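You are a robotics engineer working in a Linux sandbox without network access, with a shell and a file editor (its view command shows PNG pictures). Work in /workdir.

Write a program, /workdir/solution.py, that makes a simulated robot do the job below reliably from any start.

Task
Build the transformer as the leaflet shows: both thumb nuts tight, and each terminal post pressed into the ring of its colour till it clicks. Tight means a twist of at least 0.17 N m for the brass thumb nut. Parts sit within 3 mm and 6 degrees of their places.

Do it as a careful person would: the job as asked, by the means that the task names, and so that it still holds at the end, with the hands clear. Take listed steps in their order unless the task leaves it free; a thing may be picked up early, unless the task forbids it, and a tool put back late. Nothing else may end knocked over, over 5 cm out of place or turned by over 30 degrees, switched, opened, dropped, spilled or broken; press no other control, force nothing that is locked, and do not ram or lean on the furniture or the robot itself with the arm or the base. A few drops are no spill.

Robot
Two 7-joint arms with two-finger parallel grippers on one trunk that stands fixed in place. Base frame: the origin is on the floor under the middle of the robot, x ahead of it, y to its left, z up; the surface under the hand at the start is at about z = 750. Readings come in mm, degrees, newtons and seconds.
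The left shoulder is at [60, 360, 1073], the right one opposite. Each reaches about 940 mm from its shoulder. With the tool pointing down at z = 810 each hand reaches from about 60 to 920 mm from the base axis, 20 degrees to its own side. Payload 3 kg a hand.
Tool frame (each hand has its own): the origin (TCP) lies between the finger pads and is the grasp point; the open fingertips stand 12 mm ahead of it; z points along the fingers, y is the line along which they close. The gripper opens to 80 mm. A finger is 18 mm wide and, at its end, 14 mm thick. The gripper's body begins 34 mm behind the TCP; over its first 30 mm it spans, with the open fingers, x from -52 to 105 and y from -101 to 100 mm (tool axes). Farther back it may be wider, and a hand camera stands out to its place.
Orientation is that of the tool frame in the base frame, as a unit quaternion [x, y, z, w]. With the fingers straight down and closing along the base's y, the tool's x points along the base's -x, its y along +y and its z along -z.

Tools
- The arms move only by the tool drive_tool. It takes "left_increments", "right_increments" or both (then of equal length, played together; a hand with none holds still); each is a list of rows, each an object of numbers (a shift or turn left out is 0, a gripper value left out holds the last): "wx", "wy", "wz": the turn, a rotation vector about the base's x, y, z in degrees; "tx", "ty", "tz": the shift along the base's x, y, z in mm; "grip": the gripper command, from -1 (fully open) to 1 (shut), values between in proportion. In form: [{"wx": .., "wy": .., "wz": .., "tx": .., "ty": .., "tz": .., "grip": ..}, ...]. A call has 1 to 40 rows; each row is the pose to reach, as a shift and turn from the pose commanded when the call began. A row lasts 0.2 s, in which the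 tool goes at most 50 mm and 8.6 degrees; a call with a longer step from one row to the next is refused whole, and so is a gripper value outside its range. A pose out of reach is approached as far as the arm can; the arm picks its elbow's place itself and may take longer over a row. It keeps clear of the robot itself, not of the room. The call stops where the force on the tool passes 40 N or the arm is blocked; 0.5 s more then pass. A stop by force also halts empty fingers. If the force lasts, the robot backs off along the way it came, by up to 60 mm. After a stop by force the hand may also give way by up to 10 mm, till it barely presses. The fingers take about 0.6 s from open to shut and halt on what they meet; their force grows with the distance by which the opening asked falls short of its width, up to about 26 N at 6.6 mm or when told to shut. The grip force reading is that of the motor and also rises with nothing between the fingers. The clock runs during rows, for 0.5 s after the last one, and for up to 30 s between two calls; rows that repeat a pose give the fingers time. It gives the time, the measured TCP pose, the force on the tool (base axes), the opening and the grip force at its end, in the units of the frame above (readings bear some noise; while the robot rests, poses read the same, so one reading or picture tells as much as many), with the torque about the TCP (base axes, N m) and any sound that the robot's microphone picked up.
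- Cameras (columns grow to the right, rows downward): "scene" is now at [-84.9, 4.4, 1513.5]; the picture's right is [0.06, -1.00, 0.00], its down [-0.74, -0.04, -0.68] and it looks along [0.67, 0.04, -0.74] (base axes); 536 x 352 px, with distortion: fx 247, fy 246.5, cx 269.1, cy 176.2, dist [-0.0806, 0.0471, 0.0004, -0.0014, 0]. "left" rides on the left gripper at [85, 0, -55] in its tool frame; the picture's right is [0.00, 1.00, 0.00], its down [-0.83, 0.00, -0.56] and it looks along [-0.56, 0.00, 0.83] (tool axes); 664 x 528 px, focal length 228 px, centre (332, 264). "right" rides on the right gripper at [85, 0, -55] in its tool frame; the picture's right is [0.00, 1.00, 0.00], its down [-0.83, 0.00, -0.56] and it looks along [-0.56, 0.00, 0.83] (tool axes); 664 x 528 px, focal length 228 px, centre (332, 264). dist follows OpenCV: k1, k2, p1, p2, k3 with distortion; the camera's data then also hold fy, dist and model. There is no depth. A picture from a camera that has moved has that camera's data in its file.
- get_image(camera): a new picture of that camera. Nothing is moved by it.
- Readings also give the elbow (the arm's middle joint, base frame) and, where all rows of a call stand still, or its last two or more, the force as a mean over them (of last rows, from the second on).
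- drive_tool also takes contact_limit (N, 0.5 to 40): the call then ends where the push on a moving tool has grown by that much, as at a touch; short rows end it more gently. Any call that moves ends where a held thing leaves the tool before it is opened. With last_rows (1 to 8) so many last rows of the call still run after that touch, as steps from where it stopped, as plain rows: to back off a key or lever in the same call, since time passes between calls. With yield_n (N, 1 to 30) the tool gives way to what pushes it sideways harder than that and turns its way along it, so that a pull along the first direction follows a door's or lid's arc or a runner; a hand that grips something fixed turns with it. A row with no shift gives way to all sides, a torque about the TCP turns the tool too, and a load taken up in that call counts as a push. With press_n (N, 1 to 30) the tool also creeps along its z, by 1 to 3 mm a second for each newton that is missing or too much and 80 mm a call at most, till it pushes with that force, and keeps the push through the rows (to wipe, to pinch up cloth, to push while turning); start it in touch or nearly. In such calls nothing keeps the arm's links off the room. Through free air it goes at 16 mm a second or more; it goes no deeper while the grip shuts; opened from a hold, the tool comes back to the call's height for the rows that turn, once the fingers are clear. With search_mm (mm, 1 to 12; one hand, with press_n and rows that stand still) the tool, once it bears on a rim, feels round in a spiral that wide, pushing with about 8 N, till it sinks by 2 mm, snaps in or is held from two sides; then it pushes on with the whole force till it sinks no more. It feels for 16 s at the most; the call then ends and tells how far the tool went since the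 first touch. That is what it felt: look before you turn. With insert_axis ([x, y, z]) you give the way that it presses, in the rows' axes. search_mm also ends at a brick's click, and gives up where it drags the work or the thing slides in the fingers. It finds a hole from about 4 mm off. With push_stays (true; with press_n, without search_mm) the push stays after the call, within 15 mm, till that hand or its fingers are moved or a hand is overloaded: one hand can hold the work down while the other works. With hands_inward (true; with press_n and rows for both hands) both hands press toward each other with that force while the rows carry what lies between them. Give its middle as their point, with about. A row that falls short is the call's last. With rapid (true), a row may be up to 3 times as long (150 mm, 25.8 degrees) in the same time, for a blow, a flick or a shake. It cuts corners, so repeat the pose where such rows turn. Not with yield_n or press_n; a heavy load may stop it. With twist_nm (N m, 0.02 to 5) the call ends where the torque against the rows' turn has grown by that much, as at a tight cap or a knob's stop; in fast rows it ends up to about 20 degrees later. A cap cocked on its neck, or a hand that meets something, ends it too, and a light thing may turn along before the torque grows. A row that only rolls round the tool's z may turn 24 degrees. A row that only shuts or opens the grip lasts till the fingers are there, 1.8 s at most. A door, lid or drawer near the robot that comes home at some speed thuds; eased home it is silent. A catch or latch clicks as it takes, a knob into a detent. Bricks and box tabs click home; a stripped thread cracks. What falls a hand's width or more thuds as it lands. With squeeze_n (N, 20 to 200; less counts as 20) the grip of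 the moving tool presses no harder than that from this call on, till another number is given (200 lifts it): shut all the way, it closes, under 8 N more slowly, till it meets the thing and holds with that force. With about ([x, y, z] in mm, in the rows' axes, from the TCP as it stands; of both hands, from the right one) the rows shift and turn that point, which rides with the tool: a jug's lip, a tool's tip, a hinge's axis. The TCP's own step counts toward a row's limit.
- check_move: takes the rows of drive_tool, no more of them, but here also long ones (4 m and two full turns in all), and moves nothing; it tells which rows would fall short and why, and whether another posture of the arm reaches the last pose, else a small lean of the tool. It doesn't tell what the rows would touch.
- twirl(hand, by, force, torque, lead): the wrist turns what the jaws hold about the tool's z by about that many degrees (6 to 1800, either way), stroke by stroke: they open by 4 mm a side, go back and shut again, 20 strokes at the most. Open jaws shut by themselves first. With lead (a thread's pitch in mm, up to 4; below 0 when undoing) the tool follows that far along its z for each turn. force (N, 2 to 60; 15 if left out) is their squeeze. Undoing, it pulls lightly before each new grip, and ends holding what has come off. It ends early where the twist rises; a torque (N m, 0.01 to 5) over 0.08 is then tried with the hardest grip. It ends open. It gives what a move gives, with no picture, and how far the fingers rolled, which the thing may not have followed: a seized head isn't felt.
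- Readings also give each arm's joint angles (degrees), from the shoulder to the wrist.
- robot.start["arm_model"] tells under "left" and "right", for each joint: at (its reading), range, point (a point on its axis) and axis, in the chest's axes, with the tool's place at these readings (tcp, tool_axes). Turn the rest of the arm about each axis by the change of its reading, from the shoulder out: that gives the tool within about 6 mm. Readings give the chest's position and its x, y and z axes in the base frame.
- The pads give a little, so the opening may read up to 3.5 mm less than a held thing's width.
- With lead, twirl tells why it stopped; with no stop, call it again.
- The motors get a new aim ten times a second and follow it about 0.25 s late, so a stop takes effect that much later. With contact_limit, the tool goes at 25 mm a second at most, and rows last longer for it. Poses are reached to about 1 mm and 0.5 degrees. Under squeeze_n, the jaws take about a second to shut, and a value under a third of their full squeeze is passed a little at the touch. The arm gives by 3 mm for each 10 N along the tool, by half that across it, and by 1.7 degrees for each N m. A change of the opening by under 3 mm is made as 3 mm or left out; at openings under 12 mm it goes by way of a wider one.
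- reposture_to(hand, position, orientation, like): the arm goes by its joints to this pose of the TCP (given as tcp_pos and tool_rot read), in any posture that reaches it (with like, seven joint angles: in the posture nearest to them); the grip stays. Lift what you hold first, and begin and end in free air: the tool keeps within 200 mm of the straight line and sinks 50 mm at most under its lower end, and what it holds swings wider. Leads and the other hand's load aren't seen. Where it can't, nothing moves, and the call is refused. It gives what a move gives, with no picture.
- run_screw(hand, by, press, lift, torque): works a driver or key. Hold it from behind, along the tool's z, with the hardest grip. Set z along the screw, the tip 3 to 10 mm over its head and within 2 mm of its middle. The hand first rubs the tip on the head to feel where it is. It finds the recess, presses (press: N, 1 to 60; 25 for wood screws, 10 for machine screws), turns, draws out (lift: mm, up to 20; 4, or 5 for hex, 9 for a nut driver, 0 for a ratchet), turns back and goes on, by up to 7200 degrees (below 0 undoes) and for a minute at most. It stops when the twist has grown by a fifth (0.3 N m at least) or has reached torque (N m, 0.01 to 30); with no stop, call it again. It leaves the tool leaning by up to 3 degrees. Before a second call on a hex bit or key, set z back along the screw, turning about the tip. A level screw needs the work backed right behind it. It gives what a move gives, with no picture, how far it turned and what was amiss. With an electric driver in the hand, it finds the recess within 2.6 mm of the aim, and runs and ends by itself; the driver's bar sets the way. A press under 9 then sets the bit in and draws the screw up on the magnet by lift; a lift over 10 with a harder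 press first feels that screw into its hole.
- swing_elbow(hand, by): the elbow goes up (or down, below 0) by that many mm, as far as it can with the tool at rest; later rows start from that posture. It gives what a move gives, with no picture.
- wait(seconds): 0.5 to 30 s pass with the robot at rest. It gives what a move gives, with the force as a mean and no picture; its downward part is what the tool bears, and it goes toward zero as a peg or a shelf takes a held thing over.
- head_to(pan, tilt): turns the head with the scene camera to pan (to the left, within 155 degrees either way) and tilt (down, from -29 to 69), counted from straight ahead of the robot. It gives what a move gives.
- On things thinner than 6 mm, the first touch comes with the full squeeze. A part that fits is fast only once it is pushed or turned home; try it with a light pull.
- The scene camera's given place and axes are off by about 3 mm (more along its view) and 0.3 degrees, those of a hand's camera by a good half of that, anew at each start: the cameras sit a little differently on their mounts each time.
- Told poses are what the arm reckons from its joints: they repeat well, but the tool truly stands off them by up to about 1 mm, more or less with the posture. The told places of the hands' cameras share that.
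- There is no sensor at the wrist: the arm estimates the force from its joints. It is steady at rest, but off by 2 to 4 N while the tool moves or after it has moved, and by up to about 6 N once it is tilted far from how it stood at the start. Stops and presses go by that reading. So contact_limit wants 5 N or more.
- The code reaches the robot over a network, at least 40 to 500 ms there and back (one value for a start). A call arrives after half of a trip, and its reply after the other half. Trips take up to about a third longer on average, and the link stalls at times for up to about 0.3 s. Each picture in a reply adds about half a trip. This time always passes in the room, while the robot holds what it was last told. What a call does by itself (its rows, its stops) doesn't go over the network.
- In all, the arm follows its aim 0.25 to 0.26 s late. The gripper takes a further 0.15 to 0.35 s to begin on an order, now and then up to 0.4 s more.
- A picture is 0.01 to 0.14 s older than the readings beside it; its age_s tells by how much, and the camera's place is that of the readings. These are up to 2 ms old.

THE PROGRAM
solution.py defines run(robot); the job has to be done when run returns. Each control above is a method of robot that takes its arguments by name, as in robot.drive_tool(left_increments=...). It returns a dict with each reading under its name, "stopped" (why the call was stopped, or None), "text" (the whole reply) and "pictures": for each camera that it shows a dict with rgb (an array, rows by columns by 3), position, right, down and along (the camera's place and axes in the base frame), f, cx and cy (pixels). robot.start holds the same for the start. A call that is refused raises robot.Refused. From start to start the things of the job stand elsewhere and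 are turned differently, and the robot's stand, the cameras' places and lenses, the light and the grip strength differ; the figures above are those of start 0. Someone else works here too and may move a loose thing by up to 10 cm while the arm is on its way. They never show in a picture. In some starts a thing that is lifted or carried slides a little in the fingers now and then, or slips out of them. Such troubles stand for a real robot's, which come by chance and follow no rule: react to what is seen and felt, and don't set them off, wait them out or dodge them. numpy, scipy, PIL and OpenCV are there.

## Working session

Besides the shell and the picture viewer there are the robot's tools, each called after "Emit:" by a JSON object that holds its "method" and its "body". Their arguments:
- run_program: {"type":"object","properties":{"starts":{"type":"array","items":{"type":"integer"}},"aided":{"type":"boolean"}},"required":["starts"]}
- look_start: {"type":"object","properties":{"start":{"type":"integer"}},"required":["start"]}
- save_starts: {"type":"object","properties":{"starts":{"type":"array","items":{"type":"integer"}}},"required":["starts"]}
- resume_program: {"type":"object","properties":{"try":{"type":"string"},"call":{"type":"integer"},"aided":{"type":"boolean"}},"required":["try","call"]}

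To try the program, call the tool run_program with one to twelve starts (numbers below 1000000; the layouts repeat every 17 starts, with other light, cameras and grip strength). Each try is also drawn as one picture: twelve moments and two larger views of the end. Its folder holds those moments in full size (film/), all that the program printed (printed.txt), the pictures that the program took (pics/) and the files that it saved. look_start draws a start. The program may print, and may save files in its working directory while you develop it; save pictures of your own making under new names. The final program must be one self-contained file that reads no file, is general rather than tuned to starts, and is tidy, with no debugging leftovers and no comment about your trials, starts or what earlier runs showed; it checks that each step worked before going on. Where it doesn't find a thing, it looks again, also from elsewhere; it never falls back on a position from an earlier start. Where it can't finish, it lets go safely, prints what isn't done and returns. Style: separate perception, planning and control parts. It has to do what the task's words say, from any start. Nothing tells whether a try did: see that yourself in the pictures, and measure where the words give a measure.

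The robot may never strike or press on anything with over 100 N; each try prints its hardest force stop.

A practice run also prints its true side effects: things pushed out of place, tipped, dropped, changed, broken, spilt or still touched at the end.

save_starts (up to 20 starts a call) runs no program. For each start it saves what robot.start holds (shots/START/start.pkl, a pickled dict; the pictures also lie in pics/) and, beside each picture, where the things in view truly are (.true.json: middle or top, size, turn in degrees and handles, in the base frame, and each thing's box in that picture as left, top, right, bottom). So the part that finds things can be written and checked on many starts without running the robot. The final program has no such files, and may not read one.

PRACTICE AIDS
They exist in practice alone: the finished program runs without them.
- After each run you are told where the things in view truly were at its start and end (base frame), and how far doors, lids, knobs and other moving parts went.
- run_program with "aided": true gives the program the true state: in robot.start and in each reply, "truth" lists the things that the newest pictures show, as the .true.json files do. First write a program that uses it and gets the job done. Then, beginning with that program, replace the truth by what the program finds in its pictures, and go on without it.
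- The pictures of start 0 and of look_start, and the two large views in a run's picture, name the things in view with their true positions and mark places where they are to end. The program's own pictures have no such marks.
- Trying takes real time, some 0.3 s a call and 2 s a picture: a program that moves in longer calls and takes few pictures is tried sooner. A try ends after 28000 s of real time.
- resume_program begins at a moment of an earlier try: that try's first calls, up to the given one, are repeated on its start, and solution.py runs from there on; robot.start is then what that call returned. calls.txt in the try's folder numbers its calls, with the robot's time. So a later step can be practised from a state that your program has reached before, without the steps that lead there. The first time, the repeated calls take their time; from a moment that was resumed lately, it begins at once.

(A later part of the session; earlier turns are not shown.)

```bash
cd /workdir && sed -n 175,430p src/h_plan.py; cat ed.py; cat dev.py; cat rs.py; cat resume.py
```

```text
                            + [(YOKE, (0,), ROD_TOP), (SLEEVE, (-ROD_X, ROD_X), ROD_TOP),
                               (BOARD, (0,), ROD_TOP), (NUT, (-ROD_X, ROD_X), ROD_TOP)]):
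        seats += [Seat(kind, x, height, entry) for x in xs]
        height = LIMB_TOP if kind is TAPED_COIL else height + kind.height
    return seats


class Plan:
    """One arm takes a thing by a grip, and then does one of three things: puts it on its
    seat, sets it down at `spot`, or drags it through the poses `trail`."""

    def __init__(self, cost, side, thing, grip, spot=None, trail=None):
        self.cost, self.side, self.thing, self.grip = cost, side, thing, grip
        self.spot, self.trail = spot, trail

    @property
    def stops(self):
        return self.trail or [(self.grip.on(self.thing), self.thing.base)]

    def swept(self):
        """Points of the hand and of the thing, wherever the plan has them on the bench."""
        hand = hand_solids(round(self.grip.opening))[3].reshape(-1, 3)
        return [points for tool, base in self.stops for points in (apply(tool, hand), surfaces([self.thing.at(base)]))]

    def room(self, points):
        """How much room these points leave to the hand and to the thing."""
        return min(min(clearances(tool, self.grip.opening, Posture(self.side, tool).balls, points)[0],
                       gap_to(self.thing.kind.shape, base @ self.thing.rest.pose, points) - 5) for tool, base in self.stops)


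def cheapest(plans):
    return min((plan for plan in plans if plan and plan.cost < np.inf), key=lambda plan: plan.cost, default=None)


class Planner:
    """Plans for one thing and one seat, with all else standing where it is."""

    def __init__(self, world, thing, seat, ignored=()):
        self.world, self.thing, self.seat = world, thing, seat
        self.points = world.obstacles([thing, *ignored])
        self.seatings = {}

    def picks(self, thing, grips, limit=np.inf):
        """The plans to pick a thing up that work, best first."""
        plans, points = [], np.vstack([near(self.points, thing.middle, 400), surfaces([thing])])
        for grip in sorted(grips, key=lambda grip: grip.cost):
            if len(plans) >= limit and grip.cost > sorted(plan.cost for plan in plans)[limit - 1]:
                break
            tool = grip.on(thing)
            for side in (1, -1):
                cost = pose_cost(side, tool, grip.opening, points)
                if cost < np.inf and Posture(side, raised(tool, 80)).stretch < 716:
                    plans.append(Plan(cost + grip.cost + self.world.wariness(side, tool), side, thing, grip))
        return sorted(plans, key=lambda plan: plan.cost)

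    def seating(self, side, hold, width):
        """The cost of the best way for this arm to seat the part so held, and its turn."""
        seat, support = self.seat, self.world.support(self.seat)
        points = near(self.points, support[:3, 3], 400)

        def cost(yaw):
            tool = seat.tool(support, hold, yaw, seat.lowest(hold))
            if Posture(side, raised(tool, 90)).stretch > 716:
                return np.inf
            ease = abs(Posture(side, tool).roll + 20) / 6 if seat.kind in (SLEEVE, NUT) else 0
            return pose_cost(side, tool, width + 7, points[:0] if seat.on_limb else points) + ease + self.world.wariness(side, tool)

        return min(((cost(yaw), yaw) for yaw in seat.yaws(hold)), default=(np.inf, None))

    def pressing(self):
        """The arm and the yaw of its hand that suit best to press the part home."""
        seat, support = self.seat, self.world.support(self.seat)

        def cost(way):
            tool = seat.pressing(support, way[1], seat.entry - seat.height + 35)
            return min(Posture(way[0], tool).strain, 200) + self.world.wariness(way[0], tool) + 10 * (way[0] != seat.side)

        return min(itertools.product((1, -1), [180 * (seat.x < 0)] if seat.on_limb else [0, 180]), key=cost)

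    def direct(self, thing):
        plans = self.picks(thing, fitting_grips(thing.kind, thing.rest))
        for plan in plans:
            key = plan.side, plan.grip.yaw * (thing.rest.period > 1), plan.grip.along
            if key not in self.seatings:
                self.seatings[key] = self.seating(plan.side, plan.grip.hold, plan.grip.width)
            plan.cost += self.seatings[key][0]
        return cheapest(plans)

    def spots(self, side, grip, avoid=()):
        """(cost, base) of free spots where this arm can set the thing down, roomiest first."""
        thing, bench = self.thing, self.world.bench
        grid = level_grid(np.arange(390.0, 640, 25), np.arange(-425.0, 426, 25), TABLE).reshape(-1, 3)
        standing = np.vstack([self.points[::3]] + list(avoid))
        room = np.minimum(KDTree(standing[:, :2]).query(grid[:, :2])[0], bench.room_at(grid))
        room -= thing.kind.shape.radius * (0.6 if thing.kind in (YOKE, BOARD) else 1)
        costs = (0.5 * np.maximum(75 - room, 0) + 0.02 * norm(grid - thing.middle, axis=1)
                 + 0.04 * norm(grid - self.world.core.middle, axis=1))
        taken = []
        for index in np.argsort(costs):
            if room[index] < 15 or any(norm(grid[index] - other) < 55 for other in taken):
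                continue
            taken.append(grid[index])
            points = near(standing, grid[index], 400), near(self.points, grid[index], 400)
            for yaw in range(0, 360, 15):
                base = flat(*grid[index], yaw)
                if gap_to(thing.kind.shape, base @ thing.rest.pose, points[0]) > 12:
                    cost = pose_cost(side, base @ grip.laying, grip.opening, points[1])
                    if cost < np.inf:
                        yield costs[index] + cost + self.world.wariness(side, base @ grip.laying), base
            yield None

    def free_spot(self, side, grip):
        """The nearest good spot to put the thing out of the hand; else where it was taken from."""
        spots = filter(None, itertools.islice(self.spots(side, grip), 120))
        return min(spots, key=lambda spot: spot[0], default=(0, self.thing.base))[1]

    def onward(self, thing):
        """The best next pick of a thing: the one for its seat, or one that tips it over."""
        if misturned(thing.kind, thing.rest.pose) < 45:
            return self.direct(thing)
        return cheapest(self.picks(thing, tipping_grips(thing.kind, thing.rest), 1))

    def transfer(self, grips, rate, avoid=()):
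        """Set the thing down at a free spot. rate(thing) gives the cost of what is then left to do."""
        thing = self.thing
        for pick in self.picks(thing, grips, 3)[:3]:
            best, tried = None, 0
            for spot in self.spots(pick.side, pick.grip, avoid):
                if spot is None:
                    tried += 1
                    if tried >= 25 or tried >= 3 and best:
                        break
                elif not best or pick.cost + spot[0] + 40 < best.cost:
                    cost = pick.cost + spot[0] + 40 + rate(thing.at(spot[1]))
                    best = cheapest([best, Plan(cost, pick.side, thing, pick.grip, spot=spot[1])])
            if best:
                return best
        return None

    def lifting_grips(self, off_middle=BALANCED):
        return [grip for grip in moving_grips(self.thing.kind, self.thing.rest) if abs(grip.along) <= off_middle]

    def trails(self, thing, bearings):
        """The plans that slide a long thing by one of its ends, in a line at one of these
        bearings from its length, as far as each can go."""
        points, lying = near(self.points, thing.middle, 600), inverse(thing.base) @ thing.frame
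        least_gap = min(5.0, gap_to(thing.kind.shape, thing.frame, points) - 0.5)

        def works(pick, tool, base):
            return (gap_to(thing.kind.shape, base @ lying, points) >= least_gap
                    and pose_cost(pick.side, tool, pick.grip.opening, points) < np.inf)

        choices = [moving_grips(thing.kind, thing.rest)] + [touches(thing.rest)] * int(thing.base[2, 3] < TABLE + 6)
        for grips, end in itertools.product(choices, (1, -1)):
            picks = self.picks(thing, [grip for grip in grips if grip.along * end > BALANCED], 4)
            for pick, bearing in itertools.product({pick.side: pick for pick in picks[::-1]}.values(), bearings):
                for cost, trail in pick.grip.slides(thing.base, bearing):
                    trail = list(itertools.takewhile(lambda stop: works(pick, *stop), trail))
                    yield Plan(pick.cost + cost + 0.1 * abs(wrap(bearing, 180)) + 60, pick.side, thing, pick.grip, trail=trail)

    def drag(self, thing):
        """Slide a long thing till its middle can be got at."""
        balanced = [grip for grip in moving_grips(thing.kind, thing.rest)
                    if abs(grip.along) <= BALANCED and grip.gap > 5 and grip.cost < 24 and not grip.skew]
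        best = None
        for plan in sorted(self.trails(thing, range(-60, 61, 15)), key=lambda plan: plan.cost):
            for count in range(len(plan.trail), 2, -3):
                if best and plan.cost + count > best.cost:
                    continue
                after = cheapest(self.picks(thing.at(plan.trail[count - 1][1]), balanced, 1))
                if not after:
                    break
                best = cheapest([best, Plan(plan.cost + count + after.cost, plan.side, thing, plan.grip, trail=plan.trail[:count])])
        return best

    def shove(self):
        """Push a long thing by one end, so that it can then be dragged by the other."""
        thing, openings = self.thing, []
        grips = [grip for grip in moving_grips(thing.kind, thing.rest) if grip.gap > 5 and not grip.skew]
        for plan in self.trails(thing, range(120, 241, 20)):
            if len(plan.trail) > 1:
                other_end = [grip for grip in grips if grip.along * np.sign(plan.grip.along) < -70]
                after = cheapest(self.picks(thing.at(plan.trail[-1][1]), other_end, 1))
                if after:
                    openings.append((plan.cost + after.cost, plan))
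        plans = (plan for _, plan in sorted(openings, key=lambda opening: opening[0])[:5])
        return next((plan for plan in plans if self.drag(thing.at(plan.trail[-1][1]))), None)

    def best(self):
        def onward_cost(moved):
            return getattr(self.onward(moved), "cost", np.inf)

        thing, plan = self.thing, None
        if misturned(thing.kind, thing.rest.pose) >= 45:
            plan = self.transfer(tipping_grips(thing.kind, thing.rest), lambda moved: 0)
        elif not thing.perched:
            plan = self.direct(thing)
        if not plan or plan.spot is None and plan.cost > 45:
            plan = cheapest([plan, self.transfer(self.lifting_grips(), onward_cost)])
        if not plan and thing.kind in (YOKE, BOARD):
            plan = self.drag(thing) or self.shove()
        if not plan and thing.kind is BOARD:
            plan = self.transfer(self.lifting_grips(60), onward_cost)
        return plan


def make_room(world, thing, seat, movable):
    """The plan that sets aside one of the movable things that keep this thing from its seat."""
    wish = Planner(world, thing, seat, movable).best()
    if not wish:
        return None
    rooms = {other: wish.room(surfaces([other])) for other in movable}
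    planners = (Planner(world, other, seat) for other in sorted(movable, key=rooms.get) if rooms[other] < 18)
    return next(filter(None, (planner.transfer(planner.lifting_grips(), lambda moved: 0, wish.swept()) for planner in planners)), None)


def shift_core(world, thing, seat):
    """The plan that slides the core, by the part on top of it, out of the way to a thing."""
    built = world.built()
    handle = max((part for part in built if part.kind.large), key=lambda part: part.frame[2, 3])
    wish = handle is not world.core and Planner(world, thing, seat, built).best()
    if not wish:
        return None
    tower, others, core = surfaces(built), world.obstacles(built), world.core.frame
    least_gap = min(5.0, gap_to(CORE.shape, core, others) - 0.5)

    def works(pick, shift):
        return (abs(core[1, 3] + shift[1]) < 170 and core[0, 3] + shift[0] > 500
                and gap_to(CORE.shape, shifted(core, shift), others) >= least_gap
                and pose_cost(pick.side, shifted(pick.grip.on(handle), shift), pick.grip.opening, others) < np.inf)

    plans = []
    picks = Planner(world, handle, seat).picks(handle, fitting_grips(handle.kind, handle.rest), 3)[:3]
    for pick, bearing in itertools.product(picks, range(0, 360, 30)):
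        trail = []
        for shift in itertools.takewhile(functools.partial(works, pick), np.outer(SLIDE_LENGTHS, direction(bearing))):
            trail.append((shifted(pick.grip.on(handle), shift), shifted(handle.base, shift)))
            if len(trail) > 2 and wish.room(tower + shift) > 12:
                plans.append(Plan(pick.cost + norm(shift * (1.5, 1, 0)) / 4, pick.side, handle, pick.grip, trail=trail))
                break
    return cheapest(plans)


def next_move(world, things, seat):
    """The plan that brings one of these things nearer to the seat. Where none can be got at, it is
    the plan that sets another part aside, a small one if that will do, or else shifts the core."""
    plan = cheapest(Planner(world, thing, seat).direct(thing) for thing in things if not thing.perched)
    if not plan or plan.cost > 45:
        plan = cheapest(Planner(world, thing, seat).best() for thing in things)
    for spared, thing in itertools.product(((RACK, YOKE, BOARD), (RACK,)), things):
        plan = plan or make_room(world, thing, seat, [other for other in world.loose() if other is not thing and other.kind not in spared])
    return plan or cheapest(shift_core(world, thing, seat) for thing in things)
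def sub(f,a,b,n=1):
    f=f if '.py' in f else [x for x in __import__('glob').glob('/workdir/src/*.py') if x.split('/')[-1].startswith(f+'_')][0]
    s=open(f).read(); assert s.count(a)==n,(f,a,s.count(a)); open(f,'w').write(s.replace(a,b))
def cut(f,a,b,new):
    "replace from a up to (not including) b; b=None: to the end"
    f=f if '.py' in f else [x for x in __import__('glob').glob('/workdir/src/*.py') if x.split('/')[-1].startswith(f+'_')][0]
    s=open(f).read(); assert s.count(a)==1,(f,a,s.count(a)); i=s.index(a); j=len(s) if b is None else s.index(b,i+1); open(f,'w').write(s[:i]+new+s[j:])


# ---- development logging (not part of the final program)
import pickle, time, traceback
np.set_printoptions(precision=1, suppress=True, linewidth=200)
_LOG = open('log.txt', 'w', buffering=1)
_N = [0]; _TR = []
def _log(*a): print(*a, file=_LOG)
class _Robot:
    def __init__(s, r): s.r, s.start, s.Refused = r, r.start, r.Refused
    def __getattr__(s, k):
        def call(**kw):
            rep = getattr(s.r, k)(**kw); _N[0] += 1
            if k == 'check_move':
                if 'short' in rep['text']: _log(f'  #{_N[0]} check', rep['text'][:200])
< truncated lines 275-391 >
...npr4V/BDw+Dwx9d8Af29czzteef6Yenz+mPqJ4PH5Y+pLwePzx9TPBX8oeHz+mPpTwePzx9RfCB6fP6a+Djw+f0x9Avxx4DfEetHxyvPK1HvB4/PK1OeDx/VUfQF4fF6Z+jh4D3h8Xpl6Bh6fV6buwOPzytRz8Lt31bsH7wUv5O9ZuPbvx/T559HHwXvA7bln4hm4PfdM3IHbc8/Ec3B77pm4B+8Ft+eeic8Ht+eeiS8Aj889S8YfvAf8cnlevc6v+jh4D3icX/UMPM6vugOP86ueg8f5VffgveBxftXng8f5VV8Abs+1g/lNxh88zq+H+VUfB+8Bj/OrnoHH+VV34HF+1XPwOL/qHrwXPM6v+nzwOL/qC8Dj/CbjD94Dbvl7ubju38H+kc2L7uvB/pF6AR7AS3Db14P9o6Rf4Dm4By/AA3gJbvt6sH8UzqnfP2p59e/CdLz6d2E6Xv27MFPmlf0a1/HKforveGVfI3S8so9g5zvnVH8/7zpe+f2273j17xd0vPp3YS4xr/w+0HW88vsu3/HK73NCxyu/l4jXdy2vXEe7jleu73zHq8837nj178JcZj79qnVT3c/SdR2OrutwdF2Ho+s6HF3X4ei6DkfXdTi6rsPRdR2OrutwdF2Ho+s6HF3X4ei6DkfXddjGf1e96zps4w8e1+EA86s+Dt4DHudXPQOP86vuwOP8qufgcX7VPXgveJxf9fngcX7VF4DH+U3GH7wHPM6v3Q8s86s+Dt4DbtdB4hm4XQeJO3C7DhLPwe06SNyD94LbdZD4fHC7DhJfAG7XQTr+4D3gcX4zmF/1cfAe8Di/6hl4nF91Bx7nVz0Hj/Or7sF7weP8qs8Hj/OrvgA8zm8y/uA94HqenNRrmF/1HnC7zoX5VbfrXJhfdbvOhflVt+tcmF/1XnC7zoX5VbfrXJjfZPz1fjaZ32T8wS+X6xedX/Vx8B7wOL/qGXicX3UHHudXPQeP86vuwXvB4/yqzweP86u+ALyU68fkvBfmRb0H3M57YV7U7bwX5kXdznthXtTtvBfmRb0X3M57YV7U7bwX5iUZf73/U+ZFfRy8BzzOi3oGHudF3YHHeVHPweO8qHvwXvA4L+rzweO8qC8AL+X3Jzov6uPgPeB2HQHzom7XETAv6nYdAfOibtcRMC/qveB2HQHzom7XETAvyfjr/c8yL+rj4D3gcV7UM/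A4L+oOPM6Leg4e50Xdg/eCx3lRnw8e50V9AXgpvz/UeVEfB+8Bt+sy8QzcrsvEHbhdl4nn4HZdJu7Be8Htukx8Prhdl4kvAC/l97c6L+rj4D3gdj0F86Ju11MwL+p2PQXzom7XUzAv6r3gdj0F86Ju11MwL8n46/cvZF7Ux8F7wO06COZF3a6DYF7U7ToI5kXdroNgXtR7we06COZF3a6DYF6S8dfvv8i8qI+D94Db9QvMi7pdv8C8qNv1C8yLul2/wLyo94Lb9QvMi7pdv8C8JOOv3z+SeVEfB+8Bt+sXmBd1u36BeVG36xeYF3W7foF5Ue8Ft+sXmBd1u36BeUnGX7//JfOiPg7eA27XLzAv6nb9AvOibtcvMC/qdv0C86LeC27XLzAv6nb9AvOSjL9+/07mRX0cvAfcrl9gXtTt+gXmRd2uX2Be1O36BeZFvRfcrl9gXtTt+gXmJRl//f6jzIv6OHgPuF2/wLyo2/ULzIu6Xb/AvKjb9QvMi3ovuF2/wLyo2/ULzEsy/vr9U5kXdf27ojov6vp3RXVe1PXviuq8qOvfFdV5Ude/K6rzoq5/V1TnRV3/rqjOi7r+XdFkXuL5Hdy/4eD+DQf3bzi4f8PB/RsO7t9wcP+Gg/s3HNy/4eD+DQf3bzi4f8PB/RsO7t9wcP+Gg/s3HNy/4eD+DQf3bzi4f8NJ3jlwDx7A4z6jegbuwHNwD16AB/ASPF7XJ+0Hd+A5uAcvwAN4CW73ZanHvNkO92Vth/uytsN9WdvhvqztcF/Wdrgvazvcl7Ud7svaDvdlbYf7srbDfVnb4b6s7XBf1na4L2s73Je1He7L2g73ZW2H+7K2w31Z2+G+rO1h+jW5L0vcgwfwmNfqGbgDz8E9eAEewEtw+32dth/cgefgHrwAD+AluNVr9VhnIa8d5LWDvHaQ1w7y2kFeO8hrB3ntIK8d5LWDvHaQ1w7y2kFeO8hrB3ntIK8d5LWDvHaQ1w7yWt2DB3Cr15DXyfuC5+AevAAP4CW41WvI66T94Dm4By/AA3gJbvUa8jpsg3q9Der1NqjX26Beb4N6vQ3q9Tao19ugXm+Der0N6vU2qNfboF5vg3q9Der1NqjX26Beb4N6vQ3q9Tao19ugXm8L069JvRb34AHc6rV4Bu7Ac3APXoAH8BLc6rW2H9yB5+AevAAP4CW41Wv1WGchrx3ktYO8dpDXDvLaQV47yGsHee0grx3ktYO8dpDXDvLaQV47yGsHee0grx3ktYO8dpDXDvJa3YMHcKvXkNfJ+4Ln4B68AA/gJbjVa8jrpP3gObgHL8ADeAlu9RryOmyFer0V6vVWqNdboV5vhXq9Fer1VqjXW6Feb4V6vRXq9Vao11uhXm+Fer0V6vVWqNdboV5vhXq9Fer1VqjXW6Febw3Tr0m9FvfgAdzqtXgG7sBzcA9egAfwEtzqtbYf3IHn4B68AA/gJbjVa/VYZyGvHeS1g7x2kNcO8tpBXjvIawd57SCvHeS1g7x2kNcO8tpBXjvIawd57SCvHeS1g7x2kNcO8lrdgwdwq9eQ18n7gufgHrwAD+AluNVryOuk/eA5uAcvwAN4CW71GvI6bIF6vQXq9Rao11ugXm+Ber0F6vUWqNdboF5vgXq9Ber1FqjXW6Beb4F6vQXq9Rao11ugXm+Ber0F6vUWqNdboF5vCdOvSb0W9+AB3Oq1eAbuwHNwD16AB/AS3Oq1th/cgefgHrwAD+AluNVr9VhnIa8d5LWDvHaQ1w7y2kFeO8hrB3ntIK8d5LWDvHaQ1w7y2kFeO8hrB3ntIK8d5LWDvHaQ1w7yWt2DB3Cr15DXyfuC5+AevAAP4CW41WvI66T94Dm4By/AA3gJbvVa48T7vMbbz5mM30+fNN//XER9Dknbr9L6Pt5+jt+uej9E6/54+/ly4Ov0fGC8/XyziXq/VZ4P3/J79j1G9+16/tD25+r5w3j4Yot/8PDJer9GzyvGw76npj7z5ZP1foSeb4yH6cfPfx58k56HjIcr9z2O99Spev9MbGfHX9Nq5hfeqectbX++nreMh5X7FqBH7673t+r5zHjYt9ye8ard9X6UnueMh2ftG4gvgW/R85/x8Lh9b/wHl9T77bGdHZ9+vVHPl9ru9HxpfH/9+tVL6/3teh41vr+uvfbSen+4nl+N7693XwE/R8+7xvfXwRddVu+fi//d8f1/70DP09p+qp6ntcchOU8T9+AB3M7TxDNwB56De/ACPICX4Haepu0Hd+A5uAcvwAN4CW7naRonrmewnjtZz13HK+u273hlfQ4dr6zDdv4m663reGVd9R2vrJ+h45V10s7fZD10Ha+se77jlfUtdLyyjtn5m6xXruOVdcl3fPr1Rj1/k3XGzt9kPXEdr6wbvuOV9SF0vLIO2P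kb5Lu6Bw/gdv4G+Z68L3gO7sEL8ABegtv5G+R70n7wHNyDF+ABvAS38zfId392fb63vDbfW16b7y2vzfeW1+Z7y2vzveW1+d7y2nxveW2+t7w231tem+8tr833ltfme8tr873ltfne8ulXzfeW1+Z7y2vzveW1+d7y2nxveW2+x/Zovqt78AAe8109A3fgObgHL8ADeAke8z1pP7gDz8E9eAEewEvwmO9JnJjvmyHfN0O+b4Z83wz5vhnyfTPk+2bI982Q75sh3zdDvm+GfN8M+b4Z8n0z5PtmyPfNYfo1yffNkO+bId83Q75vhnzfDPnebk+S7+IePIBbvotn4A48B/fgBXgAL8Et37X94A48B/fgBXgAL8Et3zVOzPdNkO+bIN83Qb5vgnzfBPm+CfJ9E+T7Jsj3TZDvmyDfN0G+b4J83wT5vgnyfRPk+6Yw/Zrk+ybI902Q75sg3zdBvm+CfG+3J8l3cQ8ewC3fxTNwB56De/ACPICX4Jbv2n5wB56De/ACPICX4JbvGifm+0bI942Q7xsh3zdCvm+EfN8I+b4R8n0j5PtGyPeNkO8bId83Qr5vhHzfCPm+EfJ9Y5h+TfJ9I+T7Rsj3jZDvGyHfN0K+t9uT5Lu4Bw/glu/iGbgDz8E9eAEewEtwy3dtP7gDz8E9eAEewEtwy3eNE/N9A+T7Bsj3DZDvGyDfN0C+b4B83wD5vgHyfQPk+wbI9w2Q7xsg3zdAvm+AfN8A+b4hTL8m+b4B8n0D5PsGyPcNkO8bIN/b7UnyXdyDB3DLd/EM3IHn4B68AA/gJbjlu7Yf3IHn4B68AA/gJbjlu8aJ+b4e8n095Pt6yPf1kO/rId/XQ76vh3xfD/m+HvJ9PeT7esj39ZDv6yHf10O+r4d8Xx+mX5N8Xw/5vh7yfT3k+3rI9/WQ7+32JPku7sEDuOW7eAbuwHNwD16AB/AS3PJd2w/uwHNwD16AB/AS3PJd48R8Xwf5vg7yfR3k+zrI93WQ7+sg39dBvq+DfF8H+b4O8n0d5Ps6yPd1kO/rIN/XQb6vC9OvSb6vg3xfB/m+DvJ9HeT7Osj3dnuSfBf34AHc8l08A3fgObgHL8ADeAlu+a7tB3fgObgHL8ADeAlu+a5xYr6PQb6PQb6PQb6PQb6PQb6PQb6PQb6PQb6PQb6PQb6PQb6PQb6PQb6PQb6PQb6PhenXJN/HIN/HIN/HIN/HIN/HIN/b7UnyXdyDB3DLd/EM3IHn4B68AA/gJbjlu7Yf3IHn4B68AA/gJbjlu8aJ+b4W8n0t5PtayPe1kO9rId/XQr6vhXxfC/m+FvJ9LeT7Wsj3tZDvayHf10K+r4V8XxumX5N8Xwv5vhbyfS3k+1rI97WQ7+32JPku7sEDuOW7eAbuwHNwD16AB/AS3PJd2w/uwHNwD16AB/AS3PJd48R8XwP5vgbyfQ3k+xrI9zWQ72sg39dAvq+BfF8D+b4G8n0N5PsayPc1kO9rIN/XQL6vCdOvSb6vgXxfA/m+BvJ9DeT7Gsj3dnuSfBf34AHc8l08A3fgObgHL8ADeAlu+a7tB3fgObgHL8ADeAlu+a5xYr6vhnxfDfm+GvJ9NeT7asj31ZDvqyHfV0O+r4Z8Xw35vhryfTXk+2rI99WQ76sh31eH6dck31dDvq+GfF8N+b4a8n015Hu7PUm+i3vwAG75Lp6BO/Ac3IMX4AG8BLd81/aDO/Ac3IMX4AG8BLd81zgx31dBvq+CfF8F+b4K8n0V5PsqyPdVkO+rIN9XQb6vgnxfBfm+CvJ9FeT7Ksj3VZDvq8L0a5LvqyDfV0G+r4J8XwX5vgryvd2eJN/FPXgAt3wXz8AdeA7uwQvwAF6CW75r+8EdeA7uwQvwAF6CW75rnJjvKyHfV0K+r4R8Xwn5vhLyfSXk+0rI95WQ7ysh31dCvq+EfF8J+b4S8n0l5PtKyPeVYfo1yfeVkO8rId9XQr6vhHxfCfnebk+S7+IePIBbvotn4A48B/fgBXgAL8Et37X94A48B/fgBXgAL8Et3zVOzPcVkO8rIN9XQL6vgHxfAfm+AvJ9BeT7Csj3FZDvKyDfV0C+r4B8XwH5vgLyfQXk+4ow/Zrk+wrI9xWQ7ysg31dAvq+AfG+3J8l3cQ8ewC3fxTNwB56De/ACPICX4Jbv2n5wB56De/ACPICX4JbvGifm+3LI9+WQ78sh35dDvi+HfF8O+b4c8n055PtyyPflkO/LId+XQ74vh3xfDvm+HPJ9eZh+TfJ9OeT7csj35ZDvyyHfl0O+t9uT5Lu4Bw/glu/iGbgDz8E9eAEewEtwy3dtP7gDz8E9eAEewEtwy3eNE/M9h3zPId9zyPcc8j2HfM8h33PI9xzyPYd8zyHfc8j3HPI9h3zPId9zyPc8TL8m+Z5Dvu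eQ7znkew75nkO+t9uT5Lu4Bw/glu/iGbgDz8E9eAEewEtwy3dtP7gDz8E9eAEewEtwy3eNE/PvrOpzyWK+t7zyXDL1W+T5RS2vPK9M/QRZH1peeY6Z+tWybrS88nwz9cNkPWl55bln6htknWl55Xlo6p+W5xe1vPKcNPUTZV1qeeX5aerXynrV8spz1dSPlHWs5ZXnramfLetbyyvPYVO/Lbaz45Xns6mfJOthyyvPbVO/TtbJllee56Z+tKyfLa885019m6yrLa88/039jvjfl5pXngunPiTrcMsrz4tTv0HW55ZXniOn3ivrdsunX0rwcVnP9ecduAcP4HE9V8/AHXgO7sEL8ABegsf1PGk/uAPPwT14AR7AS/C4nidx4jp3JqznZ1bXc9fxyrrtO15Zn0PHK+uwratnVtdb1/HKuuo7Xlk/Q8cr66Ste2dW10PX8cq65zteWd9CxyvrmK1LZ1bXK9fxyrrkO15Zf0LHK+uMrRtnVtcT1/HKuuE7XlkfQsenX0rNd3EH7sEDuOW7eAbuwHNwD16AB/AS3PJd2w/uwHNwD16AB/AS3PJd48T8Wwb5vgzyfRnk+zLI92WQ78sg35dBvi+DfF8G+b4M8n0Z5PsyyPdlkO/LIN+XQb4vg3xfBvm+DPJ9GeT7Msj3ZWH6Jcl3cQfuwQO45bt4Bu7Ac3APXoAH8BLc8l3bD+7Ac3APXoAH8BLc8l3jxPxbCvm+FPJ9KeT7Usj3pZDvSyHfl0K+L4V8Xwr5vhTyfSnk+1LI96WQ70sh35dCvi+FfF8K+b4U8n0p5PtSyPelYfolyXdxB+7BA7jlu3gG7sBzcA9egAfwEtzyXdsP7sBzcA9egAfwEtzyXePE/FsC+b4E8n0J5PsSyPclkO9LIN+XQL4vgXxfAvm+BPJ9CeT7Esj3JZDvSyDfl0C+L4F8XwL5vgTyfQnk+xLI9yVh+iXJd3EH7sEDuOW7eAbuwHNwD16AB/AS3PJd2w/uwHNwD16AB/AS3PJd48T8Wwz5vhjyfTHk+2LI98WQ74sh3xdDvi+GfF8M+b4Y8n0x5PtiyPfFkO+LId8XQ74vhnxfDPm+GPJ9MeT7Ysj3xWH6Jcl3cQfuwQO45bt4Bu7Ac3APXoAH8BLc8l3bD+7Ac3APXoAH8BLc8l3jxPxbBPm+CPJ9EeT7Isj3RZDviyDfF0G+L4J8XwT5vgjyfRHk+yLI90WQ74sg3xdBvi+CfF8E+b4I8n0R5PsiyPdFYfolyXdxB+7BA7jlu3gG7sBzcA9egAfwEtzyXdsP7sBzcA9egAfwEtzyXePE/FsI+b4Q8n0h5PtCyPeFkO8LId8XQr4vhHxfCPm+EPJ9IeT7Qsj3hZDvCyHfF0K+L4R8Xwj5vhDyfSHk+0LI94Vh+iXJd3EH7sEDuOW7eAbuwHNwD16AB/AS3PJd2w/uwHNwD16AB/AS3PJd48T8G4V8H4V8H4V8H4V8H4V8H4V8H4V8H4V8H4V8H4V8H4V8H4V8H4V8H4V8H4V8H4V8H4V8H4V8H4V8H4V8Hw3TL0m+iztwDx7ALd/FM3AHnoN78AI8gJfglu/afnAHnoN78AI8gJfglu8aJ+bfCOT7COT7COT7COT7COT7COT7COT7COT7COT7COT7COT7COT7COT7COT7COT7COT7COT7COT7COT7COT7SJh+SfJd3IF78ABu+S6egTvwHNyDF+ABvAS3fNf2gzvwHNyDF+ABvAS3fNc4Mf+GId+HId+HId+HId+HId+HId+HId+HId+HId+HId+HId+HId+HId+HId+HId+HId+HId+HId+HId+HId+Hw/RLku/iDtyDB3DLd/EM3IHn4B68AA/gJbjlu7Yf3IHn4B68AA/gJbjlu8aJ+TcE+T4E+T4E+T4E+T4E+T4E+T4E+T4E+T4E+T4E+T4E+T4E+T4E+T4E+T4E+T4E+T4E+T4E+T4E+T4E+T4Upl+SfBd34B48gFu+i2fgDjwH9+AFeAAvwS3ftf3gDjwH9+AFeAAvwS3fNU7MvwHI9wHI9wHI9wHI9wHI9wHI9wHI9wHI9wHI9wHI9wHI9wHI9wHI9wHI9wHI9wHI9wHI9wHI9wHI9wHI94Ew/ZLku7gD9+AB3PJdPAN34Dm4By/AA3gJbvmu7Qd34Dm4By/AA3gJbvmucWL+9UO+90O+90O+90O+90O+90O+90O+90O+90O+90O+90O+90O+90O+90O+90O+90O+90O+90O+90O+90O+94fplyTfxR24Bw/glu/iGbgDz8E9eAEewEtwy3dtP7gDz8E9eAEewEtwy3d935h/fdXvO4eOV77vrH6Vrg991e9Bqx+i60Zf9fvR6ut0Pemrfm9a/Vb9vmRf9fvU6s/V9aev+j1r9Wt0Xeqrfv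9a/Qhdr/qq38tW36TrWF/1+9rqn9HvS/ZVv8et/nxd9/qq3+9Wf6uuh33V732rH6XrZF/1++DqW3T97Kt+T1z9dv2+ZF+YfrlR19u2O11v+6rfK1d/u67DfdXvm6s/XNfnvur30NXP0XW7r/r9dPXP6fcl+6rfW1c/Vdf59jgk67y4A/fgAdzWefEM3IHn4B68AA/gJbit89p+cAeeg3vwAjyAl+C2zuv7xnWuF9b53uo6b+t2b3U9dx2vrNu+45X1OXS8sg7butpbXW9dxyvrqu94Zf0MHa+sk7bu9VbXQ9fxyrrnO15Z30LHK+uYrUu91fXKdXz65UZdf3qr60/oeGWdsXWjt7qeuI5X1g3f8cr6EDo+/ZKsA+IO3IMHcFsHxDNwB56De/ACPICX4LYOaPvBHXgO7sEL8ABegts6oO9r+e5gHXCwDjhYBxysAw7WAQfrgIN1wME64GAdcLAOOFgHHKwDDtYBB+uAg3Vg/2u6DjhYBxysAw7WAQfrgIN1YP9rug5U3YF78ADeWQeqnoE78BzcgxfgAbwE76wD0n5wB56De/ACPICX4J11QN7XruNgHeiDdaAP1oE+WAf6YB3og3WgD9aBPlgH+mAd6IN1oA/WgT5YB/pgHeiDdaAP1oG+/a/JOtAH60AfrAN9sA70wTrQB+tAuz3pdUHVHbgHD+Cd64KqZ+AOPAf34AV4AC/BO9cF0n5wB56De/ACPICX4J3rAnlf+30vrAP9sA70wzrQD+tAP6wD/bAO9MM60A/rQD+sA/2wDvTDOtAP60A/rAP9sA70wzrQv/81WQf6YR3oh3WgH9aBflgH+mEdaLcnWQfEHbgHD+Cd3wNXPQN34Dm4By/AA3gJ3vk9sLQf3IHn4B68AA/gJXjn98DyvrbPC+vAAKwDA7AODMA6MADrwACsAwOwDgzAOjAA68AArAMDsA4MwDowAOvAAKwDA7AODOx/TdaBAVgHBmAdGIB1YADWgQFYB9rtSdYBcQfuwQN4Z/+36hm4A8/BPXgBHsBL8M7+r7Qf3IHn4B68AA/gJXhn/1fe1+7vgnVgCNaBIVgHhmAdGIJ1YAjWgSFYB4ZgHRiCdWAI1oEhWAeGYB0YgnVgCNaBIVgHhva/JuvAEKwDQ7AODME6MATrwBCsA+32JOuAuAP3s/Rx8B7wyy+t9wzcxlPcgd+6u95z8Lun6t2D94IXk/U+H9yeTy2+ALzcVe/j4D3gl8d1AOZXfRy8BzzOr3oGbs+LhvlVj/OrnoPH+VX34L3gcX7V54PH+VVfAB7nNxl/8B7wOL+d+zDb8bVex/jgPeBxftUz8Di/6g48zq96Dh7nV92D94LH+VWfD251VHwBeJzfZPzBe8Dj/GYwv+rj4D3gcX7VM/A4v+oOPM6veg4e51fdg/eCx/lVnw8e51d9AXic32T8wXvA4/w6mF/1cfAe8Di/6hm43Y8B86se51c9B4/zq+7Be8Hj/KrPB4/zq74APM5vMv7gcX5zmEf1cfAe8DiP6hl4nEd1Bx7nUT0Hj/Oo7sF7weM8qs8Hj/OovgC8hHmx8yiYL/Vx8B5wO++F+VK3816YL3U774X5UrfzXpgv9V5wO++F+VK3816Yr2T8YV7ifBUwX+rj4D3gcb7UM/A4X+oOPM6Xeg4e50vdg/eCx/lSnw8e50t9Abidx8K8qI+D94Db9QXMi7pdX8C8qNv1BcyLul1fwLyo94Lb9QXMi7pdX8C8lDD+6uPgPeBx/NUz8Dj+6g48jr96Dh7HX92D94LH8VefD27n/1dUPfm9YtvHwXvA7TpLPAO36yxxB27XWeI5uF1niXvwXnC7zhK383AYT/Vx8B5wu66B8VS36xoYT3W7roHxVLfrGhhP9V5wO++FcVMfB+8Bt+sFGDd1u16AcVO36wUYN3W7XoBxU7fzTBgf9XHwHnA7D4fxUbfzcBgfdTsPh/FRvxv6a+d1MA7q4+A94HZ+C+Ogbue3MA7qdn4L46Bu50vQX/Vx8B5wOz+E/qrb+SH0V93OD6G/AfqlPg7eA27nV9AvdTu/gn6pW32H9quPg/eA2/kJtF/dzk+obr6+6sm+m7RTvQfc6rt4Bm75Ys9pgX29YdjXG4Z9vWHY1xuGfb1h2Ncbhn29YdjXG4Z9vWHY1xuGfb1h2Ncbhn29YdjXG4Z9veH9r8m+3jDs6w3Dvt4w7OsNw77eMOzrtduT7OuJO3A/S0/29Yar76ee7Ou1PdnX0/EUT/b12p7s67U92ddre7Kv1/ZkX6/tyb5e25N9vbYn+3ptT/b12p7s68Xx1326OP7gyb5eHH/dF5D1wXW8+ndvxeP3QPOOV9YN9UPAX9+O4zteWWeKjlfWGfVb9fcJsv6oPxf8I+04Zccr65X6NXod3fbjwW+O6+0V5p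V1T/0I8P+l15Vt/y3w98d9hI5X1lX1TeA/nqj3S8CfCP6u+LnqePXvFIt/Rq9f2r4K/LsT9b4T/Bjwt8XPbccr9UX9+eCfmKz3ZeDfmKj3V4M/DPwtcR3oeLUOir9Vz//b/mzwf5ys90XgX56o923gh4K/Ia4PHa/UcfWjwK/S8/+2Pw387yfrfQT8jol6Xw/+P9Cvybi+dbz6PWvxLeDzwK+Yqvcng79nst5PBv/XiXpfDv6duA53vHLepX67Xi+0fQz8nql63wV+LPhfTNb788A/OlHvLwW/M9YLez7b/tcb9bpDzovU7fd44jm4/R5P3IP3gtvv8cTng9v1ifgCcDsvsufQwvXOCFzvjMD1zghc74zA9c4IXO+MwPXOCFzvjMD1zghc74zA9c4IXO+MwPXOCFzvjMD1zsj+1+R6ZwSud0bgemcErndG4HpnBK532u1JrnfEHbifpSfXOyPV91NPrnfanlzv6HiKJ9c7bU+ud9qeXO+0PbneaXtyvdP25Hqn7cn1TtuT6522J9c7bU+ud+L46/VLHH/w5Honjr9ep0TX65E4L+A36nWKxCnAA3gJbuft4hm4A8/BPXgBHsBL8M5zg+V97e8CwPo86uqfOzTq6p87NFpdt9UPAY/Xm52/O+Dqn0fU9nXgP4Q4E/Fz0vH65xeNVq9b1XPwuyG+j+PZ8frnII3K9a94vP5VXwL+NXjfV8T5mjKvf87SaPU6Wv14cLuOFh8F/wK0Z3Ocx47XP99ptHo9rh6vx9V/Czxej6sPg98W573j9c+VGq1ev6vH63f1S8CfCB6v39VPAv9U/Jx0vP45V6PV6331VeDxel99J/gx4PF6X70f/J/i52q3ef3zuEarvx9Qj78fUF8GHn8/oP5q8IeBx98PqP8O+AdjvnS8/nlio9XfJ6g/Gzz+PkF9EXj8fYL6NvBDwePvE9R/E/yvYz52vP45aaPV3z+ox98/qD8NPP7+QX0EPP7+QX09ePz9g/ok+OPB3xHzveP1z4Ubld9XiM8Dt99XiD8Z3H5fIX4yuP2+Qnw5ePx9hfr54I8EvzauJ5eY1z8fb7T6ew/1MfD4ew/1XeDHgsffe6g/Dzz+3kP9peD2ew/xV4IfCf6muF51fPoleX7gaPW/1e3+E/Ec3O4/EffgveB23474fHC7X118Abjdry4+Dt4DHq+zOn+XytU/d7Ht8bmL6s8F/8juel8C/rWpen8F+EPA3zhZ778N/rcT9X4a+Gd31fta8B/AOF8c19uO1z/Hsu0PB7/mkno/Hvzm3fU+Cv6FqXrfDP6TyXq/FPzXwf9qot5fAH7Lrnr/E/Bv0/jH9fxS8/rnhbb9HPDDwa+8pN6PA/+b3fX+++D/Z6reV4N/b7LeLwR/DPh1E/V+AviH47rU8frnrLY9PmdVfSP4vZfU+27wXwP/y931PgD+yal6/2Pwb07W+2vAjwa/eqLenw5+U1yvOl7/3Nq2nwr+mUvrfRX4dy+p953gx4C/bXe994P/01S9/yH4/5us9+3gh4Hvmaj3p4C/L65XHZ9+KfX357Hug/eA232A4hm43Qco7sDtexbiObh9z0Lcg/eC2/csxOeD2/csxBeA2/d8LxPX/QuZF/UecLtvUDwDt/1EcQdu+4niObjtJ4p78F5w208Unw9uv0cWXwBu58MwL+rj4D3gdp88zIu6XafAvKjbdQrMi7pdp8C8qPeC23UKzIu6XafAvCTjr/s7Mi/qyT6dzIt6sk8n86Ke7NPJvKgn+3QyL+rJPp3Mi3qyTyfzop7s08m8qCf7dF3mJdmni+MPnuzTRdf9uDgv4Mk+ncQpwAN4CW77dOIZuAPPwT14AR7AS/DO3/OVOHG9XzizZ+A36vWOxFHPwGMcB3HUM3D7PEAc9Qw8xgkQRz0Dt/G5rOqX6/mAjo+4jQ/EUc/AbXwgjnoGfqPmr8RRT/JX2wNxCvAAXoJb/opn4A48B/fgBXgAL8Etf2mcF83syfi3PRl/iVOAB/AS3MZfPAN34Dm4By/AA3gJbuOv7Yz9XTyzZ+BJHkkc9WQeJY6HOAV4AC/BbR7FM3AHnoN78AI8gJfgNo80X0tm9mQe257Mo8Tx4AV4AC/BbV7EM3AHnoN78AI8gJfgNi/qsb9LZ/YMPM5LBnHUM3CrvxBHPfmcSJwc4njwAjyAlzRuV9R7Bu7Ac3APXoAH8BLcPicaJ56fLJvZM3A7T7u86snnTeKoJ583iePAc3APXoAH8JL6dUW9Z+AOPAf34AV4AC/B7fOg7xvn98yZPTm/bbud/0Mc9eRzJXHscyJxMnAHnoN78AI8gJfg9jnR9oM78BzcgxfgAbwEt88JfR7OmtmTz0nbk8+JxLF5F8/AHXgO7sEL8ABegtu8a/vBHXgO7sEL8ABegt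u8w/z6fGbXeY+u865x4ryrZ+AOPAf34AV4AC/B47wn7Qd34Dm4By/AA3gJHucd53f5zJ7Me9uTeZc4Nu/iGbgDz8E9eAEewEtwm3dtP7gDz8E9eAEewEtwm3ea3xUzezLvbU/mXeLYvItn4A48B/fgBXgAL8Ft3rX94A48B/fgBXgAL8Ft3vV943ytnNmTeW97Mu8Sx+ZdPAN34Dm4By/AA3gJbvOu7Qd34Dm4By/AA3gJbvNO87tqZk/mve3JvEscm3fxDNyB5+AevAAP4CW4zbu2H9yB5+AevAAP4CW4zTvN7+qZPZn3tifzLnFs3sUzcAeeg3vwAjyAl+A279p+cAeeg3vwAjyAl+A27zS/a2b2ZN7bnsy7xLF5F8/AHXgO7sEL8ABegtu8a/vBHXgO7sEL8ABegtu80/yundmTeW97Mu8Sx+ZdPAN34Dm4By/AA3gJbvOu7Qd34Dm4By/AA3gJbvNO8zs2syfz3vZk3iWOzbt4Bu7Ac3APXoAH8BLc5l3bD+7Ac3APXoAH8BLc5p3md93Mnsx725N5lzg27+IZuAPPwT14AR7AS3Cbd20/uAPPwT14AR7AS3Cbd5rf9TN7Mu9tT+Zd4ti8i2fgDjwH9+AFeAAvwW3etf3gDjwH9+AFeAAvwW3eaX43zOzJvLc9mXeJY/MunoE78BzcgxfgAbwEt3nX9oM78BzcgxfgAbwEt3mn+d04syfz3vZk3iWOzbt4Bu7Ac3APXoAH8BLc5l3bD+7Ac3APXoAH8BLc5p3md9PMnsz7/1fIvdxIQkNRAGVLFo5gYnAoFgEwfEbis/IKtoCavUNxKA4FpKl6Ul/rVG/PSFdPfX27ZlP98Kv3yKnewxu8wwd8whd8ww+8es/74R0+4BO+4Bt+4NW7+v3+tV+9P/zqPXKq9/AG7/ABn/AF3/ADr97zfniHD/iEL/iGH3j1rn4/v/ar94dfvUdO9R7e4B0+4BO+4Bt+4NV73g/v8AGf8AXf8AOv3tFv/+G1Z+9Pz94z59l7eoN3+IBP+IJv+IE/e7/uh3f4gE/4gm/4gT97V7/7A8/eN3rPnGfv6Q3e4QM+4Qu+4Qf+7P26H97hAz7hC77hB/7sXf32H1/7tfeHX3uPnNp7eIN3+IBP+IJv+IHX3vN+eIcP+IQv+IYfeO0d/e4P/No7es+c2jt6T+/wAZ/wBd/wA6+9o/frfviAT/iCb/iB1961659e+7X3h197j5zae3iDd/iAT/iCb/iB197zfniHD/iEL/iGH3jtHf3uD/zaO3rPnNo7ek/v8AGf8AXf8AOvvaP36374gE/4gm/4gdfeteufX/u194dfe4+c2nt4g3f4gE/4gm/4gdfe8354hw/4hC/4hh947R397g/82jt6z5zaO3pP7/ABn/AF3/ADr72j9+t++IBP+IJv+IHX3rXrL6/92vvDr71HTu09vME7fMAnfME3/MBr73k/vMMHfMIXfMMPvPae/ssj7wNv8PqeMnLSG7y+V/Ur7glv8LoHOekNXvf8hnvCG7zuQU56g9c9v+Oe8Aave5CT3uD5dyeunPDr8wK/NzInPb+Xd/18/nrv1+dO/nzC8/uemZOe3y/OnI6c9Px+ceYM5KTn3xO4+kJOeoM/cxZy0hu8ekdOeoM/cw5y0hu83s/f7/363M/3E17vBznpDV7vBznpDV7vBznpDV7vBznpDV7vBznpDV7vBznpDV7vBznpDV7v55/3fv2/K99P+P85/3779V++efvy9t0fb3++ffoPhGw6DA=='
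```

```bash
cd /workdir && cat t76.py | cut -c1-220 | head -40; grep -n "search_mm" runs/040_start1743/log.txt | cut -c1-330
```

```text
from bench import *
def show(run,n,x):
    v,w,held,hold=view(run,n); hold=hold_seen(held.kind,hold,v)[0]
    w.follow_core(v,[(held.kind.shape,v.tool@hold)])
    c=w.core.frame
    rod=circle(x,0,141,3).moved(c)+circle(x,0,133,3.6).moved(c)
    nut=NUT.shape.visible(v.tool@hold,v,[]).moved(v.tool@hold)
    p=v.project(apply(c,(x,0,150))).astype(int); z=6; r=42
    im=cv2.resize(gam(v.rgb.astype('u1')[p[1]-r:p[1]+r,p[0]-r:p[0]+r,::-1]),None,fx=z,fy=z,interpolation=cv2.INTER_CUBIC)
    e=BOARD.shape.visible(w.board.frame,v,[]).moved(w.board.frame)
    for q in v.project((rod+nut+e).points): cv2.circle(im,tuple(np.round((q-p+r+0.5)*z-0.5).astype(int)),1,(255,0,255),-1)
    return im[::-1,::-1]
if __name__=='__main__': tile([show(a.split(':')[0],int(a.split(':')[1]),-76) for a in sys.argv[1:]],2)
475:  #323 t635 r 2r {'press_n': 8, 'search_mm': 3} [647.4  52.2 897.5] F [ 1.2  1.1 -1. ] op 24.4 J 19 42 21 85 -17 55 -17 STOP stopped in row 2 (right hand): it sank and bears again, or is held from two sides the right tool went since the first touch: [1.3, 3.1, -7.4]
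557:  #386 t791 r 2r {'press_n': 8, 'search_mm': 3} [648.8  52.1 900.3] F [-0.2  0.1  2.2] op 23.7 J 19 43 21 84 -17 56 -2 STOP stopped in row 2 (right hand): it sank and bears again, or is held from two sides the right tool went since the first touch: [2.2, 3.8, -5.0]
648:  #458 t1040 r 2r {'press_n': 8, 'search_mm': 3} [645.9  47.2 903.2] F [-0.3 -1.4  1.8] op 23.7 J 23 42 16 83 -13 59 -4 STOP stopped in row 2 (right hand): it sank and bears again, or is held from two sides the right tool went since the first touch: [0.3, 0.2, -0.4]
```

```bash
cd /workdir && cut -c1-200 dev.py | head -70; cut -c1-200 rs.py
```

```text
# ---- development logging (not part of the final program)
import pickle, time, traceback
np.set_printoptions(precision=1, suppress=True, linewidth=200)
_LOG = open('log.txt', 'w', buffering=1)
_N = [0]; _TR = []
def _log(*a): print(*a, file=_LOG)
class _Robot:
    def __init__(s, r): s.r, s.start, s.Refused = r, r.start, r.Refused
    def __getattr__(s, k):
        def call(**kw):
            rep = getattr(s.r, k)(**kw); _N[0] += 1
            if k == 'check_move':
                if 'short' in rep['text']: _log(f'  #{_N[0]} check', rep['text'][:200])
                return rep
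            if k == 'get_image':
                _log(f'  #{_N[0]} image', kw['camera'])
                _TR[:] = rep.get('truth', [])
                return rep
            h = kw.get('hand') or ('left' if 'left_increments' in kw else 'right')
            rows = kw.get(h + '_increments', [])
            o = {a: b for a, b in kw.items() if a not in ('hand', h + '_increments', 'insert_axis')}
            extra = [l[:150] for l in rep['text'].split('\n') if l and not re.match(r'(left|right|chest|head|time|stopped|stops so)', l)]
            if 'time' in rep:
                _log(f'  #{_N[0]} t{rep["time"]:.0f} {h[0]}', k if k != 'drive_tool' else f'{len(rows)}r', o or '', np.array(rep[h + '_tcp_pos']), 'F', np.array(rep[h + '_contact_force']), 'op', rep[h
                     ('STOP ' + rep['stopped'].split('; the comm')[0][:130]) if rep['stopped'] else '', *extra)
            return rep
        return call
def _wrap(cls, name, before=None, after=None):
    f = getattr(cls, name)
    def g(*a, **k):
        if before: _log(before(*a, **k))
        r = f(*a, **k)
        if after: _log(after(r, *a, **k))
        return r
    setattr(cls, name, g)
def _true(kind, middle):
    ts = [t for t in _TR if kind.name.split()[-1] in t['name'] and kind.name.split()[0] in t['name']]
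    if not ts: return ''
    t = min(ts, key=lambda t: norm(t['centre'] - middle))
    return f" TRUE{np.array(t['centre']) - middle} tilt{t.get('tilt')}"
def _mid(kind, frame): return apply(frame, (kind.shape.corners.min(0) + kind.shape.corners.max(0)) / 2)
def _vs(w):
    off = []
    for t in _TR:
        ds = [norm(_mid(k.kind, k.frame) - t['centre']) for k in w.known() if k.kind.name.split()[-1] in t['name']]
        if re.search('spacer|coil|yoke|sleeve|board|nut|post', t['name']) and min(ds, default=99) > 5: off.append((t['name'], t['centre'], t.get('tilt')))
    return f'OFF{off}' if off else ''
def _tilt(t): return angle_between(t.frame[:3, :3] @ t.rest.pose[2, :3], UP)
def _fr(f): return f'{f[:3,3]} {heading(f[:,0]):.1f}' if f is not None else 'None'
_wrap(World, 'follow', after=lambda r, w, t, v, reach, *a: ' block' if t.kind is BLOCK else f' follow {t.kind.name} {reach:.0f} {r} q{t.quality:.2f} {_fr(t.base)} rest{t.kind.rests.index(t.rest)}' + f
_wrap(World, 'follow_core', after=lambda r, w, *a: f' core {r} q{w.core.quality:.2f} {_fr(w.core.frame)}')
_wrap(World, 'height_seen', after=lambda r, w, seat, *a: f' seen_on q{seat.part.quality:.2f} {r if r is None else round(r,1)}')
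_wrap(Hand, 'tighten', before=lambda h, s, *a: f'TIGHTEN {h.name} {s.x} {a[1]} fully={int(a[2])}')
_wrap(Hand, 'press_home', before=lambda h, s, *a: f'PRESS')
_wrap(Hand, 'resists', after=lambda r, *a: f' resists {r}')
_wrap(World, 'review', after=lambda r, w, *a: f' review missing {[t.kind.name for t in w.missing()]} ' + _vs(w))
_wrap(World, 'find_perched', after=lambda r, w, t, *a: f' perched {t.kind.name} q{t.quality:.2f} {_fr(t.frame)}')
_wrap(Builder, 'clear_up', before=lambda b: f'CLEAR {b.doubt}')
_wrap(World, 'survey', after=lambda r, w, *a: 'SURVEY ' + '; '.join(f'{t.kind.name} q{t.quality:.2f}' for t in w.things if t.frame is None or t.quality < 0.6) + f' missing {[t.kind.name for t in w.mis
_wrap(World, 'ring_colours', after=lambda r, *a: f' rings {r}')
_wrap(Arm, 'settle', after=lambda r, a, t, *x: f' settled err {a.tool[:3,3]-t[:3,3]} off {r}')
_wrap(Hand, 'height_over', after=lambda r, h, s: f' height {r:.1f} (seat {s.height} entry {s.entry})')
_wrap(Hand, 'reach_for', before=lambda h, t, g: f'TAKE {h.name} {t.kind.name} {_fr(t.base)} ' + (f'TOUCH {g.along}' if isinstance(g, Touch) else f'yaw{g.yaw} l{g.lean} s{g.skew} r{g.roll} a{g.along} g
_wrap(Hand, 'drag', before=lambda h, t, tr: f'DRAG to {_fr(tr[-1][1])}')
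_wrap(Hand, 'set_down', before=lambda h, b, *a: f'DOWN {_fr(b)}')
_wrap(Hand, 'bring_over', before=lambda h, s, y: f'OVER x{s.x} yaw{y}')
_hs = hold_seen
def hold_seen(kind, hold, view):
# rs.py RUN n : writes resume.py for the state at ADVANCE after #n (n>0: at picture n); prints the call number to resume at
import sys,pickle,zlib,base64,re
run,n=sys.argv[1],int(sys.argv[2])
S,bare=pickle.load(open(f'/workdir/runs/{run}/states.pkl','rb'))
st=S[-n] if -n in S else S[n]
open('/workdir/resume.py','w').write('\nRESUME = %r\n'%base64.b64encode(zlib.compress(pickle.dumps((n,st,bare)))).decode())
log=open(f'/workdir/runs/{run}/log.txt').read()
t=[m.group(2) for m in re.finditer(r'#(\d+) t(\d+)',log) if int(m.group(1))<=n][-1]; print('time',t)
print([l for l in open(f'/workdir/runs/{run}/calls.txt') if re.search(rf'\b{t}\.\d|\b{int(t)-1}\.[5-9]',l)][:6])
```

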